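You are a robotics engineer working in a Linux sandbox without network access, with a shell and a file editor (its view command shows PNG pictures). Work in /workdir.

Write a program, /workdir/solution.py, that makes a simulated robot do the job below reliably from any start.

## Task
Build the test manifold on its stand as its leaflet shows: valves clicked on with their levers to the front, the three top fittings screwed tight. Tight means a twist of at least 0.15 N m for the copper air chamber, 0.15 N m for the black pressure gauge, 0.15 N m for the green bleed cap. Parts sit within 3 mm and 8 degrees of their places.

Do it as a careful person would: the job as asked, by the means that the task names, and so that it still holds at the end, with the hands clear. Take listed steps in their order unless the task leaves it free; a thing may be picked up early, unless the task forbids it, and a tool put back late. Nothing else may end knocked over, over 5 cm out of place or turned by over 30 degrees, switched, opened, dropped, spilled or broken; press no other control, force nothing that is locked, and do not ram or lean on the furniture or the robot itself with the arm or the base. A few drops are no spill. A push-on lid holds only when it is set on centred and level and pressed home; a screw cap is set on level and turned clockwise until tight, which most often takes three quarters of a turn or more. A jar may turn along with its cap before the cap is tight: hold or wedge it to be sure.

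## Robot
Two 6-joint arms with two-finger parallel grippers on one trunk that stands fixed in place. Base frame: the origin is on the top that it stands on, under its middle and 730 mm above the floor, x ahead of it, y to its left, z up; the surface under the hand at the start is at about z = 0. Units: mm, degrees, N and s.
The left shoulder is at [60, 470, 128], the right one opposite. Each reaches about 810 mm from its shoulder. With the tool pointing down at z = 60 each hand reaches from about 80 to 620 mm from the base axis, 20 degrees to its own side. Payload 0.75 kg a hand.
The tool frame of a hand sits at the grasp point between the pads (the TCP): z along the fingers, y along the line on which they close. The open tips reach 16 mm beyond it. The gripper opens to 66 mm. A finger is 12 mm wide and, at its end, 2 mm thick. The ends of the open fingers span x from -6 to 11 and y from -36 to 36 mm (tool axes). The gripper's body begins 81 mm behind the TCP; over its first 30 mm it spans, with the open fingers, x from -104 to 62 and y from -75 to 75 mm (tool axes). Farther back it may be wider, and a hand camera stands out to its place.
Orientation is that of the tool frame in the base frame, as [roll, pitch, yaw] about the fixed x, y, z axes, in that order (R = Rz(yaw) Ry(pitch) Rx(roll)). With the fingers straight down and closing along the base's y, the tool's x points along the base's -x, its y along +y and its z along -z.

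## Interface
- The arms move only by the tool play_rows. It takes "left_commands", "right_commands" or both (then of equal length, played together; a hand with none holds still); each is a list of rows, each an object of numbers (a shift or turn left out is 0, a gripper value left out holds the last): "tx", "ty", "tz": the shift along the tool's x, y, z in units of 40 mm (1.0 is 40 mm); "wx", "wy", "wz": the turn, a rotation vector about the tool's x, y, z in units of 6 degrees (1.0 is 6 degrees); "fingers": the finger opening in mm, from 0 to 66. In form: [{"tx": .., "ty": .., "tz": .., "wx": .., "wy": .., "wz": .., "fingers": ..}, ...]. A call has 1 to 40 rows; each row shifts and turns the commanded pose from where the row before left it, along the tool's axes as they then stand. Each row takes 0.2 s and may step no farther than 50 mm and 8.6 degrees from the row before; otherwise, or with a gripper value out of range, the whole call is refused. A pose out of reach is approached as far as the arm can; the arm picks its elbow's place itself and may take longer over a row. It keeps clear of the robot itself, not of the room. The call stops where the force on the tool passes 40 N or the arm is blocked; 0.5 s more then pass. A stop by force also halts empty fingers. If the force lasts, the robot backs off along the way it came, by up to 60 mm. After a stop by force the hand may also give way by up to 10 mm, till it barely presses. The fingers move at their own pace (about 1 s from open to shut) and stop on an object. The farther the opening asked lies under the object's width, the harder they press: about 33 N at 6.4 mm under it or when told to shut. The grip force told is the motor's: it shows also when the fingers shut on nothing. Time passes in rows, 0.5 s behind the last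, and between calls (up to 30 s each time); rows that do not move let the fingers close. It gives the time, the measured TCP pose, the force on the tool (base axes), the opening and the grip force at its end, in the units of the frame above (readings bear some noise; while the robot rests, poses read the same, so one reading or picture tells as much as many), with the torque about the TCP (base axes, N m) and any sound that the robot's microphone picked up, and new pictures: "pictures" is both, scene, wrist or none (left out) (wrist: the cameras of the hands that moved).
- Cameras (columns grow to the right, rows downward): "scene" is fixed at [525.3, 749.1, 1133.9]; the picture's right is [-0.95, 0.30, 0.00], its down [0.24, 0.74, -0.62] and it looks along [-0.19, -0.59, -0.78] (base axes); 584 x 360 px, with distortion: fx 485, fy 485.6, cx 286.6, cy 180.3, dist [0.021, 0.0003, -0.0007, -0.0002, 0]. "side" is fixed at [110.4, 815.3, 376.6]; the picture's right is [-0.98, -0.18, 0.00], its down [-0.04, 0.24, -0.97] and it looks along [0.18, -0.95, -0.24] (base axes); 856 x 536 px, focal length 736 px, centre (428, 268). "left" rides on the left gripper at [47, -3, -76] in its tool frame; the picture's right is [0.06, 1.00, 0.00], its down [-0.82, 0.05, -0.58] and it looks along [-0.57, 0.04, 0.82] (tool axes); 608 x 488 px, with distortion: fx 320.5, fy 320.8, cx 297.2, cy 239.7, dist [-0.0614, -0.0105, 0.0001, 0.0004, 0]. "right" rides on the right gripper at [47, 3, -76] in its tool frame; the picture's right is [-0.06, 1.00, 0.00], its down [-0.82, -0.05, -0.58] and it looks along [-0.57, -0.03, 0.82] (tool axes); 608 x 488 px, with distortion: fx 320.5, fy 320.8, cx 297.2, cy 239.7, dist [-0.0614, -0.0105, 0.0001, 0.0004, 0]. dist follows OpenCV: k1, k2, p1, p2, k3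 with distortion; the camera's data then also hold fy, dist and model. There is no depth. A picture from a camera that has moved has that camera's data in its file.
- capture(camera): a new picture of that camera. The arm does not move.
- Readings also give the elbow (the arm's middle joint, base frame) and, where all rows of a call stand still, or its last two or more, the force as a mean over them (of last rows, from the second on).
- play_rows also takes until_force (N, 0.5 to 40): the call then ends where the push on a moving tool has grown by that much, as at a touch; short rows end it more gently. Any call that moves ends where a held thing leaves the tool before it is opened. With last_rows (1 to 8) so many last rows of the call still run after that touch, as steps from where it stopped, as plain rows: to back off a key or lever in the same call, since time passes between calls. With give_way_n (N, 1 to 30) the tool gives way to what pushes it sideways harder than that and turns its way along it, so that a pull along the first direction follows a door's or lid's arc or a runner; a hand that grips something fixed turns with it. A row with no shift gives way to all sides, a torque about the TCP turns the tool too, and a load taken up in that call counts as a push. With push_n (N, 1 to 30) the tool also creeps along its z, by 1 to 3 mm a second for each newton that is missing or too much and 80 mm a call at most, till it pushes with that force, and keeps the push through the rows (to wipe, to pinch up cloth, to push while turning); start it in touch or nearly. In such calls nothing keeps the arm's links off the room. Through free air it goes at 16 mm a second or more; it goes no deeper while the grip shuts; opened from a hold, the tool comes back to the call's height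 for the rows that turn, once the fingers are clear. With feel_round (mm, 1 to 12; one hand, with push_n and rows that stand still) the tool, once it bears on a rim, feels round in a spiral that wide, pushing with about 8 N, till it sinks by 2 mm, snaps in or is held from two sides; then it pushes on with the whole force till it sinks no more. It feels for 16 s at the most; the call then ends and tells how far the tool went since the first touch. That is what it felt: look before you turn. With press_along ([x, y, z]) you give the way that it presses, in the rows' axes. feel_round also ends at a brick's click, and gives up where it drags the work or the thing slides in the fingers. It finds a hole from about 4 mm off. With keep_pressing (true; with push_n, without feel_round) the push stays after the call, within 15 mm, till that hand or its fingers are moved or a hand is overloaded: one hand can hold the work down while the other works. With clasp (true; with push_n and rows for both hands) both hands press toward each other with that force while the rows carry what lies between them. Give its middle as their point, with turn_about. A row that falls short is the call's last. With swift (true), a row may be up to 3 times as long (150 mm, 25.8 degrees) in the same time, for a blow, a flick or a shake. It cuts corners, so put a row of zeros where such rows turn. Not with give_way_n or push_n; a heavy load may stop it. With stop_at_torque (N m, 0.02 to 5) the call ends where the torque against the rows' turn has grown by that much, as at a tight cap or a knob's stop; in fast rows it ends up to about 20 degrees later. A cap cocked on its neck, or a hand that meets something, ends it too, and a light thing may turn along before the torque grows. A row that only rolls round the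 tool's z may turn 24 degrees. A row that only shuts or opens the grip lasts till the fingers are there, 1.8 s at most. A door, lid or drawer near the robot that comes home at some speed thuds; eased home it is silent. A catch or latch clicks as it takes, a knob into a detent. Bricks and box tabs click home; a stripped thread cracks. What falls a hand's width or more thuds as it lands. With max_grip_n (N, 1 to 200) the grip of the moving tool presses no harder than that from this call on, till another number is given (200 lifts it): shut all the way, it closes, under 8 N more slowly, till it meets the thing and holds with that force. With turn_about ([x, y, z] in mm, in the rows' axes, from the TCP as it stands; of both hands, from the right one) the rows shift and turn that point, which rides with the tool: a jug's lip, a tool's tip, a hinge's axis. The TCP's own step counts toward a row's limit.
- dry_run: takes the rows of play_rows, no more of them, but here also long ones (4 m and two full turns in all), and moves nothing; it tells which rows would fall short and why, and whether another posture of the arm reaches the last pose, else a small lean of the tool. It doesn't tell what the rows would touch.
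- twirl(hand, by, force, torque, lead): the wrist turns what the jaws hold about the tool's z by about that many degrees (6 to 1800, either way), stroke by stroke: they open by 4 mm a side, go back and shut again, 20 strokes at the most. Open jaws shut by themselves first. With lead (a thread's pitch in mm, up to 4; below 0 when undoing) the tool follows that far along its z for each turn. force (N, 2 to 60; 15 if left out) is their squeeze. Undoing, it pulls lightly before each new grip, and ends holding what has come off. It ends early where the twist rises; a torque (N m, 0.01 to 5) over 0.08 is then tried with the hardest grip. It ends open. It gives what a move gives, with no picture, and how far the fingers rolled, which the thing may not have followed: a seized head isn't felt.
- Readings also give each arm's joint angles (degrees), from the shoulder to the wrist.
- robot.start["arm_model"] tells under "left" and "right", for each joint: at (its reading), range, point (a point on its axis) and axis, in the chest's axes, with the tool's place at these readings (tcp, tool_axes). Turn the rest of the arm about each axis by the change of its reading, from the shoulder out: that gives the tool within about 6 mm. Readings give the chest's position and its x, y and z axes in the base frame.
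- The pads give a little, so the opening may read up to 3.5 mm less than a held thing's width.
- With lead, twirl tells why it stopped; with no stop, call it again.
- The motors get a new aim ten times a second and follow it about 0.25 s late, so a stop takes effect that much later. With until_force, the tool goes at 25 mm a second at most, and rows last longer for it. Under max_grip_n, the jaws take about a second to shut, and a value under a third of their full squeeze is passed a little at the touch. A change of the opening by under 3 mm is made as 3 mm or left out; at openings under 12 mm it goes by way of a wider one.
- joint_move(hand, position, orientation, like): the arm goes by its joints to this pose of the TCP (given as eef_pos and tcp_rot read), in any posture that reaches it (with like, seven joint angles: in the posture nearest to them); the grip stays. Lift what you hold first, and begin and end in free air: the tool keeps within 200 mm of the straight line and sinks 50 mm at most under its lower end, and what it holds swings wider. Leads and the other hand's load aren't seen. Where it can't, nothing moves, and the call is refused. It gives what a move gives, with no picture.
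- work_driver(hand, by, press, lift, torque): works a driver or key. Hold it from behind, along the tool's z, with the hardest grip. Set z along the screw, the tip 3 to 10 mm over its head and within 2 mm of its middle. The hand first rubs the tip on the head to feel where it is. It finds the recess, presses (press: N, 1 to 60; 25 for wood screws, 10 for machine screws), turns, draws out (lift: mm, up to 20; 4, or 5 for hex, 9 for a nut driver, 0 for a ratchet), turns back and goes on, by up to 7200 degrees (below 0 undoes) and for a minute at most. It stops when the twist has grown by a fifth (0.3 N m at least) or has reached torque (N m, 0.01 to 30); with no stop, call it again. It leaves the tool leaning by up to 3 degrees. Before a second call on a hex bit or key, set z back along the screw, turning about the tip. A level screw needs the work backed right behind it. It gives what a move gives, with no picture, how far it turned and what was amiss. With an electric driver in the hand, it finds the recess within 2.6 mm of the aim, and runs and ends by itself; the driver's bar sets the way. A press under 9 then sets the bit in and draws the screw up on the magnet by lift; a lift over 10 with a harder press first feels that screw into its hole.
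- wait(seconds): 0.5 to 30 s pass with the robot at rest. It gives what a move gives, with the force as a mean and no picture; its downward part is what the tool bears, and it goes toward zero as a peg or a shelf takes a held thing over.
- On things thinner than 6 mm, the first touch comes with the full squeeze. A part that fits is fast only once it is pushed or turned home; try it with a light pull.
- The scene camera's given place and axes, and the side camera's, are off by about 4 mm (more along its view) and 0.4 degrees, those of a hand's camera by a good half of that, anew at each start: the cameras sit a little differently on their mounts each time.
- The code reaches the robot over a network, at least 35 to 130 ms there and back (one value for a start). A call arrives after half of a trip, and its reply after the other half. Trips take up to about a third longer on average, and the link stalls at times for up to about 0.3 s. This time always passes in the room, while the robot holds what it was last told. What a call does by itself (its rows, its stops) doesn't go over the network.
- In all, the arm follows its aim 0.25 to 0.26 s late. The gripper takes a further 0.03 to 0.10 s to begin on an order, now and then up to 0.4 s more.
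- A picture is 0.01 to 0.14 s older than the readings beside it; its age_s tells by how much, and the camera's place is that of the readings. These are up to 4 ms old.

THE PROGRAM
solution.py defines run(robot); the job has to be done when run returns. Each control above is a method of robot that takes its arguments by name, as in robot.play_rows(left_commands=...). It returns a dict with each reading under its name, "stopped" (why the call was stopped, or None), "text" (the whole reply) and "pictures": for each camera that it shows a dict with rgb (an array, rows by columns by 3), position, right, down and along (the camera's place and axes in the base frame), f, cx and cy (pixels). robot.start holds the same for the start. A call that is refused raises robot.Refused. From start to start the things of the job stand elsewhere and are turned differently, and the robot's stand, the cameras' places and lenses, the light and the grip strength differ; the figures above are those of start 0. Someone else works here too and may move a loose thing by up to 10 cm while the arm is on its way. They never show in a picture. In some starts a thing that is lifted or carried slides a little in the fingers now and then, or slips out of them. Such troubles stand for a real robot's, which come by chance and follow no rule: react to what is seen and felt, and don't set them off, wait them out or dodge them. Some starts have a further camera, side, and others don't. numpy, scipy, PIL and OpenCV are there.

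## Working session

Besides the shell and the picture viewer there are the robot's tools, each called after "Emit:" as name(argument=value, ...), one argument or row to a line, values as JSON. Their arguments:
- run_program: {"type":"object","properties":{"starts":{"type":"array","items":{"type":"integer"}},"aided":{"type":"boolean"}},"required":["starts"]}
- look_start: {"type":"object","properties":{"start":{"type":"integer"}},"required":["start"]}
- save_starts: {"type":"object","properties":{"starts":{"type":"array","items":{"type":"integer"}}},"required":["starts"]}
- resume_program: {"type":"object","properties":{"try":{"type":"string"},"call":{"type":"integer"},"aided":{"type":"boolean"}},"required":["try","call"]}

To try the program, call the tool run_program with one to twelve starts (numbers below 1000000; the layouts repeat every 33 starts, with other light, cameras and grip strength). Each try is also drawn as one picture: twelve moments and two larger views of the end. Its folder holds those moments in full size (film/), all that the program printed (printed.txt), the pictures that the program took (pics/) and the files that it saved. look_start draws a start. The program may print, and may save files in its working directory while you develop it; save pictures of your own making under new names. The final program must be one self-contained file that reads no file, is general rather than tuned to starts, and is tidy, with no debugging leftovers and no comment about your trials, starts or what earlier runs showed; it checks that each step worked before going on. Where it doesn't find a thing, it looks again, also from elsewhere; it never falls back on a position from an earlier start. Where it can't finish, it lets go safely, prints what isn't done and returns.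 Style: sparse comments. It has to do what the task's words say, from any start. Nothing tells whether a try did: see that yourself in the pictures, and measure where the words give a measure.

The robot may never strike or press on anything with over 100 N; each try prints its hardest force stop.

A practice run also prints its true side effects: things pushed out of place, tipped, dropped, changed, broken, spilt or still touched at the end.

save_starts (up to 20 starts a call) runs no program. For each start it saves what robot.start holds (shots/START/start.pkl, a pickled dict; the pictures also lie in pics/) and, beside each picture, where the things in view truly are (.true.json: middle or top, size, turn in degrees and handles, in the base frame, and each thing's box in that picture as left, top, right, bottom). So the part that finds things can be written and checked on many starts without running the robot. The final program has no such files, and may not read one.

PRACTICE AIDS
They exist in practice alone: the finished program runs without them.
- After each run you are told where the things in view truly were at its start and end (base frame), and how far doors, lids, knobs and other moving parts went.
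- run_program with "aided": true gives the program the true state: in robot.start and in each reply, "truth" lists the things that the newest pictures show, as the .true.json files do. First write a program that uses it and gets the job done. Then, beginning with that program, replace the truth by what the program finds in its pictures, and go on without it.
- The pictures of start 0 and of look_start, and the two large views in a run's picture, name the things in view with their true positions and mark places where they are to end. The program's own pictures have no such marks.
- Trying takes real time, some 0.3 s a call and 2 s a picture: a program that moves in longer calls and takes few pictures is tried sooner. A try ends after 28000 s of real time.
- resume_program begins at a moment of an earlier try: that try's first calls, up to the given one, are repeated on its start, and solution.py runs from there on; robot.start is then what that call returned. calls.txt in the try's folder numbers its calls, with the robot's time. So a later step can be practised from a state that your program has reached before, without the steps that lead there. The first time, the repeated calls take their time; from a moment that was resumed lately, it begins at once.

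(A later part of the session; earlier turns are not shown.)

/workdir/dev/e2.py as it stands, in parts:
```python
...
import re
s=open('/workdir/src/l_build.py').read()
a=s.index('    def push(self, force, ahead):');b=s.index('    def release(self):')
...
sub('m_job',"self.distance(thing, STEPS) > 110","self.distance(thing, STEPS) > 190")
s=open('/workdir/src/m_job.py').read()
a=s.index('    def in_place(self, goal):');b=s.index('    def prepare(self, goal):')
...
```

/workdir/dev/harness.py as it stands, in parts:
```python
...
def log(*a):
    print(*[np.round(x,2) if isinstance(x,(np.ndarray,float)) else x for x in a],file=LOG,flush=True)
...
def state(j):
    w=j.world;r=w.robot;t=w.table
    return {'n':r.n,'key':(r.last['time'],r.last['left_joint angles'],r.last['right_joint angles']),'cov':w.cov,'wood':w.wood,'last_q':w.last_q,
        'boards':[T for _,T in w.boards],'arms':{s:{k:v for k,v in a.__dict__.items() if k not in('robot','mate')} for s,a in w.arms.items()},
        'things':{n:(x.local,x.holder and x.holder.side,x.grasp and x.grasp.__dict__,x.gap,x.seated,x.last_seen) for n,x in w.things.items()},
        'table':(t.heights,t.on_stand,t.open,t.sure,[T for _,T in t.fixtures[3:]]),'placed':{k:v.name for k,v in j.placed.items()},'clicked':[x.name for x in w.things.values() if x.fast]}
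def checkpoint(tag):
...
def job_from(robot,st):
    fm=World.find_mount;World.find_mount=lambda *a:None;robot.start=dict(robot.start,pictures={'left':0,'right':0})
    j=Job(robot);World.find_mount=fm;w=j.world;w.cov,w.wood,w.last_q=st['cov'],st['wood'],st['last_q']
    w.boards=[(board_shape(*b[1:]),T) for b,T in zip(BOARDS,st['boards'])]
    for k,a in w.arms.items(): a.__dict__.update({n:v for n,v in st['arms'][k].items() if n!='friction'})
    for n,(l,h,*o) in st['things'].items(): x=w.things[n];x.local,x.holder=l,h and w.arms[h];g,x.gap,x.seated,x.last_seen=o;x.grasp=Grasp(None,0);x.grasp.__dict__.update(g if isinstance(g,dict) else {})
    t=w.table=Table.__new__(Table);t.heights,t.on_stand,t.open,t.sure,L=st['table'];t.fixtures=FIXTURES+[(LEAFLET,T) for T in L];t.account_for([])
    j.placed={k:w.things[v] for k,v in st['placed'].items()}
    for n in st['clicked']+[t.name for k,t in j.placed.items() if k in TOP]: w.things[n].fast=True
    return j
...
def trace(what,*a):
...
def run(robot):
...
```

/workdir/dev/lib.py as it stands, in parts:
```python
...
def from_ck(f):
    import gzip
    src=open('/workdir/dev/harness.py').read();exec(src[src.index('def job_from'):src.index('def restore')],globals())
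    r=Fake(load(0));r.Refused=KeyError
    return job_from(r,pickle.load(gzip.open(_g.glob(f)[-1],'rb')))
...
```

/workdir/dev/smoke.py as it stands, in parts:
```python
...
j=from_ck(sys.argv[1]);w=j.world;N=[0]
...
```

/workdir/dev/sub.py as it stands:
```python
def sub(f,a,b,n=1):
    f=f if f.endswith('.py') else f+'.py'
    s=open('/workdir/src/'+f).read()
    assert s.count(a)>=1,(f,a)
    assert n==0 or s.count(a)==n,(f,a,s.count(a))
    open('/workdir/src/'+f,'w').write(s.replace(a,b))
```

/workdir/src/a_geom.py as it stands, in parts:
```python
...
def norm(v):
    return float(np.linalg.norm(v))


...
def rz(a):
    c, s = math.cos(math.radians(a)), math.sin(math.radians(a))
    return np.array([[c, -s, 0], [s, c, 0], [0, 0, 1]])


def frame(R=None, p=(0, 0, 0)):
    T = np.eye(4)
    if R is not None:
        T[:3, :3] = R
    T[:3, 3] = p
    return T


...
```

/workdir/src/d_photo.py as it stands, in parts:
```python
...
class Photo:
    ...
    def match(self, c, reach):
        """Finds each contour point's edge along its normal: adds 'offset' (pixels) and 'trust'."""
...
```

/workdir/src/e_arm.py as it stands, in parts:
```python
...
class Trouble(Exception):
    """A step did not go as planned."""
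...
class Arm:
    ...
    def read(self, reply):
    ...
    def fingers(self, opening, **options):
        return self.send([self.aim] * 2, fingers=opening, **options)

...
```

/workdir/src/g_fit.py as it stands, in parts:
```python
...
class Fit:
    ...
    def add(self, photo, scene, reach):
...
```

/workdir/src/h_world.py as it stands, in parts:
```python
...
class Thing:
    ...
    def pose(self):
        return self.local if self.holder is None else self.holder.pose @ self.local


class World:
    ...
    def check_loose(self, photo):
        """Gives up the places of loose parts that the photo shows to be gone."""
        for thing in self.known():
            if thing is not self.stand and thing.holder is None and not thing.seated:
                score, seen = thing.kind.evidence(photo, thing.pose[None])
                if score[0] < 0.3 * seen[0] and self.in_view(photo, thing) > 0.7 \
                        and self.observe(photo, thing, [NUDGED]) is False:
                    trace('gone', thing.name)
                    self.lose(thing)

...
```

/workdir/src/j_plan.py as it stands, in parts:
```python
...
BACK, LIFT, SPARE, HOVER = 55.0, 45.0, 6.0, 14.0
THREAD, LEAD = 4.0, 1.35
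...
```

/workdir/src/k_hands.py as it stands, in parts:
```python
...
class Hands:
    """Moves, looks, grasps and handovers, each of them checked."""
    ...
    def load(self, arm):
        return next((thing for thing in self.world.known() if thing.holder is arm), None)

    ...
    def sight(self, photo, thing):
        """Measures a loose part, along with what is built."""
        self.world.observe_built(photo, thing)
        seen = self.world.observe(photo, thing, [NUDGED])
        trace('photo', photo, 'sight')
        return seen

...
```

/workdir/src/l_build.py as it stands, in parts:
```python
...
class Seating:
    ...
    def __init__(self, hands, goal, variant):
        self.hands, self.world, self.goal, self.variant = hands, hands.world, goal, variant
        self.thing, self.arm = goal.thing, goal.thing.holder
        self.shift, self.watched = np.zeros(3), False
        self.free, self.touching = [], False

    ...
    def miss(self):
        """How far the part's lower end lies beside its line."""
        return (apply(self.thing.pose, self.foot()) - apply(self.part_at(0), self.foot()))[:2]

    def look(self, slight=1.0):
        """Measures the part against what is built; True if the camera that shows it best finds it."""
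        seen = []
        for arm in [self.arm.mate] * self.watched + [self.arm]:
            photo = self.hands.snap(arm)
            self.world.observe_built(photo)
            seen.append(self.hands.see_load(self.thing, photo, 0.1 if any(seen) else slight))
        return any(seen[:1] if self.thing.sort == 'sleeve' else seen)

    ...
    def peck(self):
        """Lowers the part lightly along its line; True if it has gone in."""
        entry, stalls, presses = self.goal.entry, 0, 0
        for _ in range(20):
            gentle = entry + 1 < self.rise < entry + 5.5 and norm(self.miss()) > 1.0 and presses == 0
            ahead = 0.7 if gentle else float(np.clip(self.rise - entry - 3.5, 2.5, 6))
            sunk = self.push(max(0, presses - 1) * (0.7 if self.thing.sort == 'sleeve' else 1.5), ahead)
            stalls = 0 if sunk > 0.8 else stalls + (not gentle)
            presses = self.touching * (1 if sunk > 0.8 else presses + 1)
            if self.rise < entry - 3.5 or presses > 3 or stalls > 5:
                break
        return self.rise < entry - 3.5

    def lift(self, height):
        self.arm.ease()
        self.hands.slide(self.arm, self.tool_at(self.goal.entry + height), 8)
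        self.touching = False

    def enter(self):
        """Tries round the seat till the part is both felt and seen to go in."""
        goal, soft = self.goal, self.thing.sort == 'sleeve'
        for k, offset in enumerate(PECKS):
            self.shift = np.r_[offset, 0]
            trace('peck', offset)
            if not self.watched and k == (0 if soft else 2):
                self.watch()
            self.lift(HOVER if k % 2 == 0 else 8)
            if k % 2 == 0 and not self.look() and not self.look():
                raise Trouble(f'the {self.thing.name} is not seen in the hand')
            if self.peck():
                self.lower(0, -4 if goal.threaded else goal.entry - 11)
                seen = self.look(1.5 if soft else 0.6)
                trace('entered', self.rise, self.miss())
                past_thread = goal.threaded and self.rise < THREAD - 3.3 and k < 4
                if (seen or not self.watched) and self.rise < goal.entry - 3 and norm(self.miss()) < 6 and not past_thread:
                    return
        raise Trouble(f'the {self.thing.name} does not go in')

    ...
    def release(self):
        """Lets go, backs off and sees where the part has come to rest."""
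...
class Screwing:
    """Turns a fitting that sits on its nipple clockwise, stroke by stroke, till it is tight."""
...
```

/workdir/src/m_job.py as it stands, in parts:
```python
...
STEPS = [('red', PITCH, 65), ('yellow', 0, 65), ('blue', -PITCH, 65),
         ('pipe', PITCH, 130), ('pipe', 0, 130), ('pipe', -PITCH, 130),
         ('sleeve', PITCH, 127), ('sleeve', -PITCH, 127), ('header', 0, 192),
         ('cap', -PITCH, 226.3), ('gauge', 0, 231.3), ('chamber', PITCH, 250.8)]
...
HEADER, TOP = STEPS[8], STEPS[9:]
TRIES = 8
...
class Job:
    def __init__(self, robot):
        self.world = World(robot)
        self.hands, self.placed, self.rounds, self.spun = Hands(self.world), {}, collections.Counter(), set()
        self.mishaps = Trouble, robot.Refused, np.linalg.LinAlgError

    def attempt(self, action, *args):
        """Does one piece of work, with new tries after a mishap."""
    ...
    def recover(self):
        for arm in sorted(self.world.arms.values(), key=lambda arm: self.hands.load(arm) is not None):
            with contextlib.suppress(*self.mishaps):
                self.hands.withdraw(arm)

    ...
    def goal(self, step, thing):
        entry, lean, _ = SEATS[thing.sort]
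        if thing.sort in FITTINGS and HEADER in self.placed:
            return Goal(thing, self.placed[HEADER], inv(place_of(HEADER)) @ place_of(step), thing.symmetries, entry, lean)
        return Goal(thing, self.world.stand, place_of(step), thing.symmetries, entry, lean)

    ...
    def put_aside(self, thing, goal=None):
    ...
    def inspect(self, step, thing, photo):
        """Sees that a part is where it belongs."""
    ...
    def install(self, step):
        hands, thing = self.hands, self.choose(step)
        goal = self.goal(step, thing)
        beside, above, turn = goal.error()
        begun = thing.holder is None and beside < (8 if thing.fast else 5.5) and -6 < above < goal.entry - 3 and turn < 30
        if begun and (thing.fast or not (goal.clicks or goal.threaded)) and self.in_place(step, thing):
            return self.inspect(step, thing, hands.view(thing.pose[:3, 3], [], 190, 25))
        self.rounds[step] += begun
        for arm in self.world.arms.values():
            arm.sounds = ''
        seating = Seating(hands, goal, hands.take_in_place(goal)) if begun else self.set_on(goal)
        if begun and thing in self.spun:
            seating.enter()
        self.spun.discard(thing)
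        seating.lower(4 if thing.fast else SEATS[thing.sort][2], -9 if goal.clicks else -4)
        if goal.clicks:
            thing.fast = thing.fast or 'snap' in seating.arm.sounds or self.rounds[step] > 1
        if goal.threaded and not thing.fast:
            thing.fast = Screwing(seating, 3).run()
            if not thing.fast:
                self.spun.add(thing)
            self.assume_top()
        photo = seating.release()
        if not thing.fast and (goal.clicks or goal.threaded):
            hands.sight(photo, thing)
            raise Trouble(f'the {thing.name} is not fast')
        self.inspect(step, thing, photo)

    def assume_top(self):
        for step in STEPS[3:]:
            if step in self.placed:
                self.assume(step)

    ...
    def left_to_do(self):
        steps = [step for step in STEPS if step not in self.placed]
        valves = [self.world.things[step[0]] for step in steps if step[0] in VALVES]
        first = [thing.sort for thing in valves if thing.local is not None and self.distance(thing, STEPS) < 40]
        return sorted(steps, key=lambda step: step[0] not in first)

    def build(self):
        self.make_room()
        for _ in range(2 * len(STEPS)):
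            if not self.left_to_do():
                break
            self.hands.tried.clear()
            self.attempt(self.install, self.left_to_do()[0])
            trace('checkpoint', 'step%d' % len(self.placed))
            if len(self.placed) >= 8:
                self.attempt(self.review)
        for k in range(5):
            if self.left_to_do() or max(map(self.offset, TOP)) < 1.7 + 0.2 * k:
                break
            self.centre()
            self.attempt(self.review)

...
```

View /workdir/v/m.png

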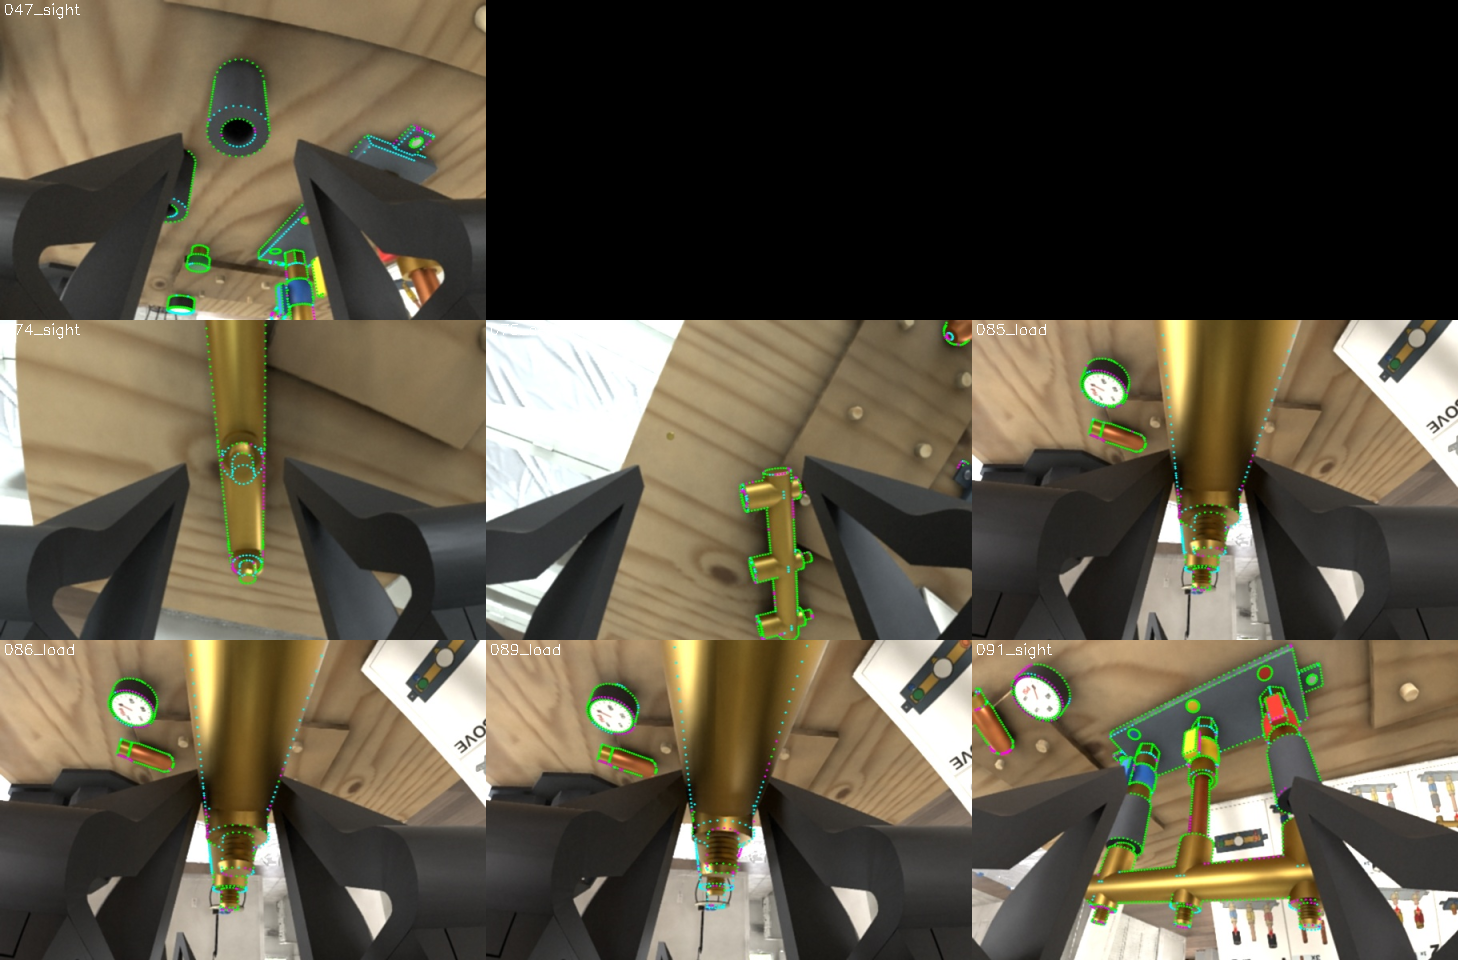

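```bash
cd /workdir; python - <<'E'
import pickle
c=pickle.load(open('runs/032_start15/calls.pkl','rb'))
for x in c[526:549]:
    r=x[3];print(x[0],len(x[2].get('right_commands',[])),r['right_joint angles'],r['right_eef_pos'],r['right_tcp_rot'],r['stopped'])
E
sed -n 1,163p src/a_geom.py | grep -n -A45 'SHOULDER =' | head -90
```

```text
527 0 [23.4, -32.6, 0.0, 111.7, -0.8, 99.7, -6.0] [233.0, -397.9, 269.6] [-179.1, 1.1, -150.7] None
528 0 [23.4, -32.6, 0.0, 111.7, -0.8, 99.7, -6.0] [233.0, -397.9, 269.6] [-179.1, 1.1, -150.7] None
529 0 [23.4, -32.6, 0.0, 111.7, -0.8, 99.7, -6.0] [233.0, -397.9, 269.6] [-179.1, 1.1, -150.7] None
530 0 [23.4, -32.6, 0.0, 111.7, -0.8, 99.7, -6.0] [233.0, -397.9, 269.6] [-179.1, 1.1, -150.7] None
531 0 [23.4, -32.6, 0.0, 111.7, -0.8, 99.7, -6.0] [233.0, -397.9, 269.6] [-179.1, 1.1, -150.7] None
532 0 [23.4, -32.6, 0.0, 111.7, -0.8, 99.7, -6.0] [233.0, -397.9, 269.6] [-179.1, 1.1, -150.7] None
533 0 [23.4, -32.6, 0.0, 111.7, -0.8, 99.7, -6.0] [233.0, -397.9, 269.6] [-179.1, 1.1, -150.7] None
534 0 [23.4, -32.6, 0.0, 111.7, -0.8, 99.7, -6.0] [233.0, -397.9, 269.6] [-179.1, 1.1, -150.7] None
535 0 [23.4, -32.6, 0.0, 111.7, -0.8, 99.7, -6.0] [232.9, -398.0, 269.8] [-179.1, 1.1, -150.7] None
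536 0 [23.4, -32.6, 0.0, 111.7, -0.8, 99.7, -6.0] [232.9, -398.0, 269.8] [-179.1, 1.1, -150.8] None
537 0 [23.4, -32.6, 0.0, 111.7, -0.8, 99.7, -6.0] [232.9, -398.0, 269.8] [-179.1, 1.1, -150.8] None
538 0 [23.4, -32.6, 0.0, 111.7, -0.8, 99.7, -6.0] [232.9, -398.0, 269.8] [-179.1, 1.1, -150.8] None
539 0 [23.4, -32.6, 0.0, 111.7, -0.8, 99.7, -6.0] [232.9, -398.0, 269.8] [-179.1, 1.1, -150.8] None
540 0 [23.4, -32.6, 0.0, 111.7, -0.8, 99.7, -6.0] [232.9, -398.0, 269.8] [-179.1, 1.1, -150.8] None
541 0 [23.4, -32.6, 0.0, 111.7, -0.8, 99.7, -6.0] [232.9, -398.0, 269.8] [-179.1, 1.1, -150.8] None
542 0 [23.4, -32.6, 0.0, 111.7, -0.8, 99.7, -6.0] [232.9, -398.0, 269.8] [-179.1, 1.1, -150.8] None
543 0 [23.4, -32.6, 0.0, 111.7, -0.7, 99.7, -6.0] [232.9, -398.0, 269.8] [-179.1, 1.1, -150.8] None
544 0 [23.4, -32.6, 0.0, 111.7, -0.7, 99.7, -6.0] [232.9, -398.0, 269.8] [-179.2, 1.1, -150.8] None
545 0 [23.4, -32.6, 0.0, 111.7, -0.7, 99.7, -6.0] [232.9, -398.0, 269.8] [-179.2, 1.1, -150.8] None
546 0 [23.4, -32.6, 0.0, 111.7, -0.7, 99.7, -6.0] [232.9, -398.0, 269.8] [-179.2, 1.1, -150.8] None
547 0 [23.4, -32.6, 0.0, 111.7, -0.7, 99.7, -6.0] [232.9, -398.0, 269.8] [-179.2, 1.1, -150.8] None
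548 0 [23.4, -32.6, 0.0, 111.7, -0.7, 99.7, -6.0] [232.9, -398.0, 269.8] [-179.2, 1.1, -150.8] None
549 0 [23.4, -32.6, 0.0, 111.7, -0.7, 99.7, -6.0] [232.9, -398.0, 269.8] [-179.2, 1.1, -150.8] None
108:SHOULDER = {'left': vec(60, 470, 128), 'right': vec(60, -470, 128)}
109-SENSE = {'left': vec(-1, 1, 1, -1, 1, -1), 'right': np.ones(6)}
110-UPPER, FOREARM, HAND = vec(59.5, 0, 300), 300.0, 199.8
111-Q_LOW, Q_HIGH = vec(-175, -104, 16, -175, -105, -175), vec(175, 70, 178, 175, 126, 175)
112-
113-
114-def chain(side, q):
115-    """The tool's frame, and each joint's axis and a point on it."""
116-    R1 = rz(q[0])
117-    R2 = R1 @ ry(q[1])
118-    R3 = R2 @ ry(q[2])
119-    R4 = R3 @ rz(q[3])
120-    R5 = R4 @ ry(q[4])
121-    base = SHOULDER[side]
122-    elbow = base + R2 @ UPPER
123-    wrist = elbow + FOREARM * R3[:, 2]
124-    axes = np.array([EZ, R1[:, 1], R1[:, 1], R3[:, 2], R4[:, 1], R5[:, 2]])
125-    points = np.array([base, base, elbow, wrist, wrist, wrist])
126-    return frame(R5 @ rz(q[5]), wrist + HAND * R5[:, 2]), axes, points
127-
128-
129-def forward(side, q):
130-    return chain(side, q)[0]
131-
132-
133-def jacobian(side, q):
134-    """Shift (mm) and turn (rad) of the tool per radian of each joint."""
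135-    T, axes, points = chain(side, q)
136-    return np.vstack([np.cross(axes, T[:3, 3] - points).T, axes.T])
137-
138-
139-def inverse(side, T, near=None):
140-    """Joint angles for a pose, or None. Without near, the wrist is bent downward."""
141-    R = T[:3, :3]
142-    w = T[:3, 3] - HAND * R[:, 2] - SHOULDER[side]
143-    r, upper = math.hypot(w[0], w[1]), math.hypot(UPPER[0], UPPER[2])
144-    c = (r * r + w[2] ** 2 - upper ** 2 - FOREARM ** 2) / (2 * upper * FOREARM)
145-    if abs(c) > 1:
146-        return None
147-    bend, offset = math.acos(c), math.atan2(UPPER[0], UPPER[2])
148-    lean = math.atan2(r, w[2]) - math.atan2(FOREARM * math.sin(bend), upper + FOREARM * c)
149-    q = [math.degrees(a) for a in (math.atan2(w[1], w[0]), lean - offset, bend + offset)]
150-    M = (rz(q[0]) @ ry(q[1] + q[2])).T @ R
151-    wrist = np.degrees([math.atan2(M[1, 2], M[0, 2]), math.acos(min(1.0, max(-1.0, M[2, 2]))),
152-                        math.atan2(M[2, 1], -M[2, 0])])
153-    if near is not None:
```

```bash
cd /workdir; python - <<'E'
import pickle
c=pickle.load(open('runs/032_start15/calls.pkl','rb'))
for x in c[526:549:3]:
    r=x[3];print(x[0],r['left_joint angles'],r['left_eef_pos'],r['left_tcp_rot'],r['stopped'])
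E
python - <<'E'
import pickle,glob,re
# elbow angle at all hovers
for d in sorted(glob.glob('/workdir/runs/032_start*')):
    calls={c[0]:c for c in pickle.load(open(d+'/calls.pkl','rb'))}
    o=[];name=None
    for l in open(d+'/log.txt'):
        m=re.match(r'  grip (\S+)',l)
        if m: name=m.group(1)
        m=re.match(r'checkpoint hover (\d+)',l)
        if m and int(m.group(1)) in calls:
            c=calls[int(m.group(1))];side=[k for k in c[2] if 'commands' in k][0].split('_')[0]
            o.append('%s:%s%.0f'%(name[:3],side[0],c[3][side+'_joint angles'][3]))
    print(d[-7:],*o[:14])
E
```

```text
527 [63.0, 40.1, 0.0, 32.9, 9.4, 80.4, -26.3] [309.9, -92.3, 230.4] [176.3, 28.0, 89.2] None
530 [62.7, 38.2, 0.0, 37.6, 10.5, 77.5, -27.4] [309.4, -90.1, 224.7] [176.9, 28.5, 89.0] None
533 [62.6, 38.1, 0.0, 37.8, 10.6, 77.8, -27.5] [309.1, -88.7, 224.6] [177.1, 28.2, 89.0] None
536 [62.4, 38.2, 0.0, 36.6, 10.6, 78.5, -27.5] [310.4, -88.1, 231.3] [176.8, 28.7, 88.9] None
539 [62.4, 38.1, 0.0, 37.3, 10.7, 77.2, -27.5] [311.9, -90.3, 228.6] [176.6, 29.2, 89.0] None
542 [62.4, 38.1, 0.0, 37.4, 10.5, 77.5, -27.5] [311.9, -89.2, 227.4] [176.6, 28.7, 89.1] None
545 [62.5, 38.6, 0.0, 36.3, 10.7, 78.5, -27.4] [310.6, -89.4, 228.0] [177.0, 28.5, 89.1] None
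548 [62.5, 39.7, 0.0, 35.3, 10.6, 78.9, -27.3] [311.8, -91.7, 221.9] [177.3, 28.0, 89.2] None
start11 red:r56 yel:r92 blu:r96 pip:l30 pip:l45 pip:r98 sle:r50 sle:r88 hea:r59 cap:r72
start15 red:r52 yel:r80 blu:r97 pip:l31 pip:l42 pip:r97 sle:r49 sle:r89 hea:l25 hea:l28 hea:r69 cap:r70
start16 red:r38 yel:l38 blu:r87 pip:l38 pip:l23 pip:r90 sle:r32 sle:r83 hea:r38 cap:r65
start17 red:r28 yel:r69 blu:r86 pip:l34 pip:l26 pip:r89 sle:r28 sle:r81 sle:r83 sle:r101 sle:r101 sle:r101 sle:r101
start18 red:l42 yel:r92 blu:r98 pip:l32 pip:r94 pip:r106 sle:r65 sle:r101 hea:r74 cap:r81 gau:r63 cha:r52
start20 red:r37 yel:r71 blu:r89 pip:l35 pip:l19 pip:r90 sle:r29 sle:r83 hea:r44 cap:r57
start21 red:r36 yel:r67 blu:r86 pip:l37 pip:l22 pip:r88 sle:r29 sle:r81 hea:r46 cap:r58 gau:r48 cha:r44
start25 red:l28 yel:r66 blu:r86 pip:l36 pip:l21 pip:r88 sle:r29 sle:r116 hea:r38 cap:r58
start29 red:r42 yel:r71 blu:r91 pip:l35 pip:l18 pip:l24 pip:r92 sle:r28 sle:r98 hea:r46 cap:r62 cap:r67
start30 red:r77 yel:r94 blu:r105 pip:r93 pip:r116 pip:r104 sle:r52 sle:r96 hea:r75 cap:r97 gau:r63 cha:r36
start32 red:l22 yel:r85 blu:r88 pip:l37 pip:l25 pip:r89 sle:r63 sle:r82 hea:r46 cap:r60
_start5 red:r94 yel:r98 blu:r112 pip:r100 pip:r112 pip:r110 sle:r76 sle:r101 hea:r82 cap:r85
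```

```bash
cd /workdir; rm -rf src_bak7; cp -r src src_bak7; cat dev/sub.py; cat > dev/e4.py <<'E'
from sub import sub
sub('l_build.py','''        entry, stalls, presses = self.goal.entry, 0, 0
''','''        entry, stalls, presses = self.goal.entry, 0, 0
''')
sub('l_build.py','''        self.shift, self.watched = np.zeros(3), False
''','''        self.shift, self.watched, self.soft = np.zeros(3), False, goal.thing.sort == 'sleeve'
''')
sub('l_build.py','''any(seen[:1] if self.thing.sort == 'sleeve' else seen)''','''any(seen[:1] if self.soft else seen)''')
sub('l_build.py','''(0.7 if self.thing.sort == 'sleeve' else 1.5), ahead)''','''(0.7 if self.soft else 1.5), ahead)''')
sub('l_build.py','''            presses = self.touching * (1 if sunk > 0.8 else presses + 1)
            if self.rise < entry - 3.5 or presses > 3 or stalls > 5:
                break
        return self.rise < entry - 3.5
''','''            presses = self.touching * (1 if sunk > 0.8 and not self.soft else presses + 1)
            if self.inside(3.5) or presses > 3 or stalls > 5:
                break
        return self.inside(3.5)

    def inside(self, depth):
        """A sleeve that is borne up only slides in the fingers."""
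        return self.rise < self.goal.entry - depth and not (self.soft and self.touching)
''')
sub('l_build.py','''        goal, soft = self.goal, self.thing.sort == 'sleeve'
''','''        goal, soft = self.goal, self.soft
''')
sub('l_build.py','''                past_thread = goal.threaded and self.rise < THREAD - 3.3 and k < 4
                if (seen or not self.watched) and self.rise < goal.entry - 3 and norm(self.miss()) < 6 and not past_thread:
''','''                if (seen or not self.watched) and self.inside(6 if soft else 3) and norm(self.miss()) < 6:
''')
sub('h_world.py','''            if thing is not self.stand and thing.holder is None and not thing.seated:
                score''','''            near = norm(thing.pose[:3, 3] - photo.pose[:3, 3]) < 380
            if near and thing is not self.stand and thing.holder is None and not thing.seated:
                score''')
sub('m_job.py','''self.rounds, self.spun = Hands(self.world), {}, collections.Counter(), set()''','''self.rounds = Hands(self.world), {}, collections.Counter()''')
sub('m_job.py','''        if begun and thing in self.spun:
            seating.enter()
        self.spun.discard(thing)
''','')
sub('m_job.py','''            thing.fast = Screwing(seating, 3).run()
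            if not thing.fast:
                self.spun.add(thing)
            self.assume_top()
        photo = seating.release()
        if not thing.fast and (goal.clicks or goal.threaded):
            hands.sight(photo, thing)
            raise Trouble(f'the {thing.name} is not fast')
        self.inspect(step, thing, photo)
''','''            if seating.rise < THREAD / 5 and not begun:
                seating.lift(HOVER)
                return self.find_thread(thing)
            thing.fast = Screwing(seating, 3).run()
            self.assume_top()
        photo = seating.release()
        if thing.fast or not (goal.clicks or goal.threaded):
            return self.inspect(step, thing, photo)
        hands.sight(photo, thing)
        if goal.threaded:
            return self.find_thread(thing)
        raise Trouble(f'the {thing.name} has not clicked')

    def find_thread(self, thing):
        """A fitting takes only on its own nipple, so the header has to be turned unless another has taken."""
        trace('no thread', thing.name)
        if any(step in self.placed for step in TOP):
            return self.put_aside(thing)
        header = self.placed.pop(HEADER)
        header.local, header.symmetries, header.seated = header.local @ frame(rz(180)), header.symmetries[:1], False
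''')
sub('m_job.py','''        for _ in range(2 * len(STEPS)):
            if not self.left_to_do():
                break
            self.hands.tried.clear()
            self.attempt(self.install, self.left_to_do()[0])
            trace('checkpoint', 'step%d' % len(self.placed))
            if len(self.placed) >= 8:
                self.attempt(self.review)
''','''        failures = 0
        for _ in range(5 * len(STEPS)):
            if not self.left_to_do():
                break
            step = self.left_to_do()[0]
            try:
                self.install(step)
                self.hands.tried.clear()
                failures = 0
                trace('checkpoint', 'step%d' % len(self.placed))
            except self.mishaps as mishap:
                trace('TROUBLE', repr(mishap))
                failures += 1
                if failures > TRIES + 3:
                    raise
                self.recover()
            if (failures % 3 == 2 and self.placed) or (step in self.placed and len(self.placed) >= 8):
                with contextlib.suppress(Trouble):
                    self.attempt(self.review)
''')
E
cd dev; python e4.py; python - <<'E'
import re
p='/workdir/dev/harness.py';s=open(p).read()
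s=s.replace("'clicked':[x.name","'sym':len(w.things['header'].symmetries),'clicked':[x.name")
s=s.replace("    j.placed={k:w.things[v]","    h=w.things['header'];h.symmetries=h.symmetries[:st.get('sym',2)]\n    j.placed={k:w.things[v]")
open(p,'w').write(s)
E
cat mk.sh; cat smoke.py
```

```text
def sub(f,a,b,n=1):
    f=f if f.endswith('.py') else f+'.py'
    s=open('/workdir/src/'+f).read()
    assert s.count(a)>=1,(f,a)
    assert n==0 or s.count(a)==n,(f,a,s.count(a))
    open('/workdir/src/'+f,'w').write(s.replace(a,b))
#!/bin/bash
cd /workdir; (echo "import os; os.environ['OMP_NUM_THREADS']=os.environ['OPENBLAS_NUM_THREADS']='1'"; cat src/[a-y]_*.py dev/harness.py ${1:+dev/$1.py}) > solution.py; python -m py_compile solution.py; python -m pyflakes solution.py 2>/dev/null | grep -v redefinition
# runs the job's logic against a kinematic fake robot, without pictures
from lib import *
import sys,traceback
j=from_ck(sys.argv[1]);w=j.world;N=[0]
class R:
    Refused=KeyError
    def __init__(s): s.cmd={k:forward(k,a.aim) for k,a in w.arms.items()};s.q={k:a.q for k,a in w.arms.items()};s.gap={k:66. for k in w.arms};s.roll=0
    def play_rows(s,**o):
        side='left' if 'left_commands' in o else 'right';arm=w.arms[side];text='';N[0]+=1
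        for r in o[side+'_commands']:
            s.cmd[side]=s.cmd[side]@frame(rotv(6*vec(r['wx'],r['wy'],r['wz'])),40*vec(r['tx'],r['ty'],r['tz']))
            if 'fingers' in r:
                near=[t for t in w.known() if t is not w.stand and norm(t.pose[:3,3]-arm.pose[:3,3])<70]
                s.gap[side]=r['fingers'] or W[0]-1
            q=inverse(side,s.cmd[side],s.q[side])
            if q is not None: new=q-sag(side,q-sag(side,q))
            else: continue
            t=j.hands.load(arm)
            if t is not None and S[0] and S[0].thing is t:
                rise=(arm.pose_at(new)@t.local)[2,3]-S[0].goal.pose[2,3];floor=4 if S[0].goal.threaded else 0
                if rise<floor and norm(S[0].miss())<9:
                    text='heard: snap';q2=arm.joints_for(shifted(arm.pose_at(new),(floor-rise)*EZ));new=new if q2 is None else q2
            s.q[side]=new
        s.roll=s.roll+1 if 'stop_at_torque' in o else s.roll
        r={'stopped':None,'text':text,'pictures':{'left':0,'right':0}}
        for k in w.arms:
            T=forward(k,s.q[k]);r.update({k+'_tcp_rot':Rotation.from_matrix(T[:3,:3]).as_euler('xyz',degrees=True),k+'_eef_pos':T[:3,3],k+'_joint angles':np.insert(s.q[k]*SENSE[k],2,0),k+'_finger_gap':s.gap[k],k+'_finger_force':0,k+'_ft_force':(0,0,5*bool(text)),k+'_ft_torque':(0,0,.35*(s.roll>2))})
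        return r
r=R();W=[0];S=[None]
for a in w.arms.values(): a.robot=r
th=Hands.take_hold
def take_hold(s,arm,t,g): W[0]=g.width;r.roll=0;th(s,arm,t,g)
Hands.take_hold=take_hold
si=Seating.__init__
def init(s,*a): si(s,*a);S[0]=s
Seating.__init__=init
World.develop=lambda *a:None;World.observe=lambda *a,**k:True;World.recall=World.check_loose=lambda *a:None
def trace(what,*a):
    if what in('TROUBLE','pick'): print(what,*a,[f.name for f in traceback.extract_tb(sys.exc_info()[2])][1:] if what=='TROUBLE' else '')
off=Job.offset;K=[0]
def offset(s,st): K[0]+=1;return off(s,st)+3*(K[0]<8)
Job.offset=offset
j.build();j.leave();print('left',j.left_to_do(),N)
```

```bash
cd /workdir/dev; export OMP_NUM_THREADS=1 OPENBLAS_NUM_THREADS=1; sed -i "s/floor=4 if S\[0\].goal.threaded else 0/floor=4*(len(w.things['header'].symmetries)==1)-.5 if S[0].goal.threaded else 0/; s/if what in('TROUBLE','pick')/if what in('TROUBLE','pick','no thread','onward')/" smoke.py; ./mk.sh; for s in 30 16; do (timeout 550 python smoke.py "/workdir/runs/03?_start$s/ck_survey*" > /tmp/sm$s.txt 2>&1 &) ; done; sleep 150; tail -n 22 /tmp/sm30.txt | cut -c1-150; tail -n 22 /tmp/sm16.txt | cut -c1-150
```

```text
left [] [742]
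left [] [764]
```

```bash
cd /workdir/dev; export OMP_NUM_THREADS=1 OPENBLAS_NUM_THREADS=1; cat lib.py | head -30; sed -i "s/^off=Job.offset/import lib;Job.build.__globals__['trace']=trace\noff=Job.offset/" smoke.py; for s in 30 16; do (timeout 550 python smoke.py "/workdir/runs/03?_start$s/ck_survey*" > /tmp/sm$s.txt 2>&1 &) ; done; sleep 100; tail -n 22 /tmp/sm30.txt | cut -c1-150; tail -n 22 /tmp/sm16.txt | cut -c1-150
```

```text
import glob as _g
from common import *
for _f in sorted(_g.glob('/workdir/src/[a-y]_*.py')): exec(compile(open(_f).read(),_f,'exec'))
PAL=np.array([(120,90,60),(200,160,0),(255,110,30),(255,0,0),(255,255,0),(0,60,255),(0,200,0),(0,0,0),(255,255,255),(90,140,170),(255,0,255),(128,128,128),(60,0,60)],np.float32)
def classes(ph): return (ODDS[ph.cells(ph.soft)]@PAL).astype(np.uint8)
def readT(r,h): return frame(Rot.from_euler('xyz',r[h+'_tcp_rot'],degrees=True).as_matrix(),r[h+'_eef_pos'])
def overlay(ph,scene,k=2,ks=None,reach=3,gain=None):
    im=up(np.clip(ph.rgb*(gain or 125/np.exp(ph.wood[2])),0,255).astype(np.uint8),k)
    for i in (range(len(scene)) if ks is None else ks):
        c=ph.match(ph.contour(scene,i),reach)
        for u,o,t in zip(c['uv'],c['offset'],c['trust']):
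            cv2.circle(im,tuple(int(x) for x in((u+.5)*k-.5)*16),14,(0,255,0) if t>.3 and abs(o)<1.2 else (255,0,255) if t>.3 else (0,255,255),-1,cv2.LINE_AA,4)
    return im
class Fake:
    def __init__(s,st): s.start=st;s.n=0
def from_ck(f):
    import gzip
    src=open('/workdir/dev/harness.py').read();exec(src[src.index('def job_from'):src.index('def restore')],globals())
    r=Fake(load(0));r.Refused=KeyError
    return job_from(r,pickle.load(gzip.open(_g.glob(f)[-1],'rb')))
def shot_of(d,n):
    import pickle,json
    from PIL import Image
    c=pickle.load(open(d+'/calls.pkl','rb'));ns=[k for k,_,o,r in c if o.get('pictures')=='wrist']
    fs=sorted((f for f in _g.glob(d+'/pics/*.png') if '/000_' not in f),key=lambda f:int(f.split('/')[-1].split('_')[0]))
    f=fs[ns.index(n)];js=json.load(open(f[:-3]+'json'));js['rgb']=np.array(Image.open(f).convert('RGB'));js['file']=f;return js
pick sleeve 1 0.27645180532883673 right (16.8, 15, 0, 0) 
onward 0.0003693724236862252 None [ 2.01  0.   23.01] [ 0.  0. -1.] 
pick sleeve 2 0.11875986342299152 right (16.8, 15, -15, 0) 
onward 0.05873050296795647 None [-0.09  0.   23.31] [ 0.26  0.   -0.97] 
TROUBLE Trouble('the sleeve 2 is not in its place') ['install', 'inspect']
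pick header 0.0015109103189879826 right (12.8, 0, -90, 0, 0) 
onward 0.0012194982350756587 None [ 2.  0. 10.] [ 0. -0. -1.] 
pick cap 2.215540630950443 right (15.1, 10, 30, 0) 
onward 1.9487210170496 None [ 5.73 -0.   15.93] [-0.5   0.   -0.87] 
no thread cap 
onward 0.25001750125803274 None [ 5.73 -0.   15.93] [-0.5   0.   -0.87] 
pick header 0.03326165800768994 right (12.8, 0, -90, 0, 0) 
onward 0.0012191805284734363 None [ 2.  0. 10.] [-0. -0. -1.] 
pick cap 0.14772358490818038 right (15.1, 10, 0, 0) 
onward 0.14742682509240287 None [ 2.  0. 18.] [ 0.  0. -1.] 
pick gauge 0.15914122678898213 right (24.7, 9.5, 0, 0) 
onward 0.1475684236072001 None [ 2.   0.  17.5] [-0.  0. -1.] 
pick chamber 3.9800011508037016 right (13.1, 16, -105, 0) 
onward 3.5663890602588073 (13.1, -6, -105, 0) [-8.25  0.   15.86] [0.97 0.   0.26] 
onward 1.5547992245017948 (13.1, -6, 0, 0) [-8.25  0.   -6.14] [0.97 0.   0.26] 
onward 0.18509843093078387 None [2. 0. 2.] [ 0.  0. -1.] 
left [] [742]
TROUBLE Trouble('the pipe 3 is not in its place') ['install', 'inspect']
pick sleeve 2 0.1208978869450041 right (16.8, 15, -15, 0) 
onward 0.05857394743833771 None [-0.12  0.   23.24] [ 0.26  0.   -0.97] 
pick sleeve 1 0.1213851008041347 right (16.8, 15, -15, 0) 
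onward 0.05855225182899421 None [-0.13  0.   23.24] [ 0.26  0.   -0.97] 
TROUBLE Trouble('the sleeve 1 is not in its place') ['install', 'inspect']
pick header 0.0010826237375260615 right (12.8, 0, -90, 0, 0) 
onward 0.0005657573569965412 None [ 2.  0. 10.] [ 0. -0. -1.] 
pick cap 0.6387018742264442 right (15.1, 10, 15, 0) 
onward 0.5544102083850505 None [ 4.    0.   17.21] [-0.26  0.   -0.97] 
no thread cap 
onward 0.06259171153764684 None [ 4.    0.   17.21] [-0.26  0.   -0.97] 
pick header 0.03738571477549504 right (12.8, 0, -90, 0, 0) 
onward 0.0005658032770407726 None [ 2.  0. 10.] [-0. -0. -1.] 
pick cap 0.15639139911189245 right (15.1, 10, 0, 0) 
onward 0.15627032444435748 None [ 2.  0. 18.] [ 0.  0. -1.] 
pick gauge 0.3848069310508824 right (24.7, 9.5, 0, 0) 
onward 0.3847092160832991 None [ 2.   0.  17.5] [ 0.  0. -1.] 
pick chamber 3.497809688290053 right (13.1, -6, -90, 0) 
onward 3.218570039031586 (13.1, 16, -30, 0) [-8.  0. -4.] [1. 0. 0.] 
onward 2.0752033044733 None [-2.27 -0.   23.93] [ 0.5   0.   -0.87] 
left [] [764]
```

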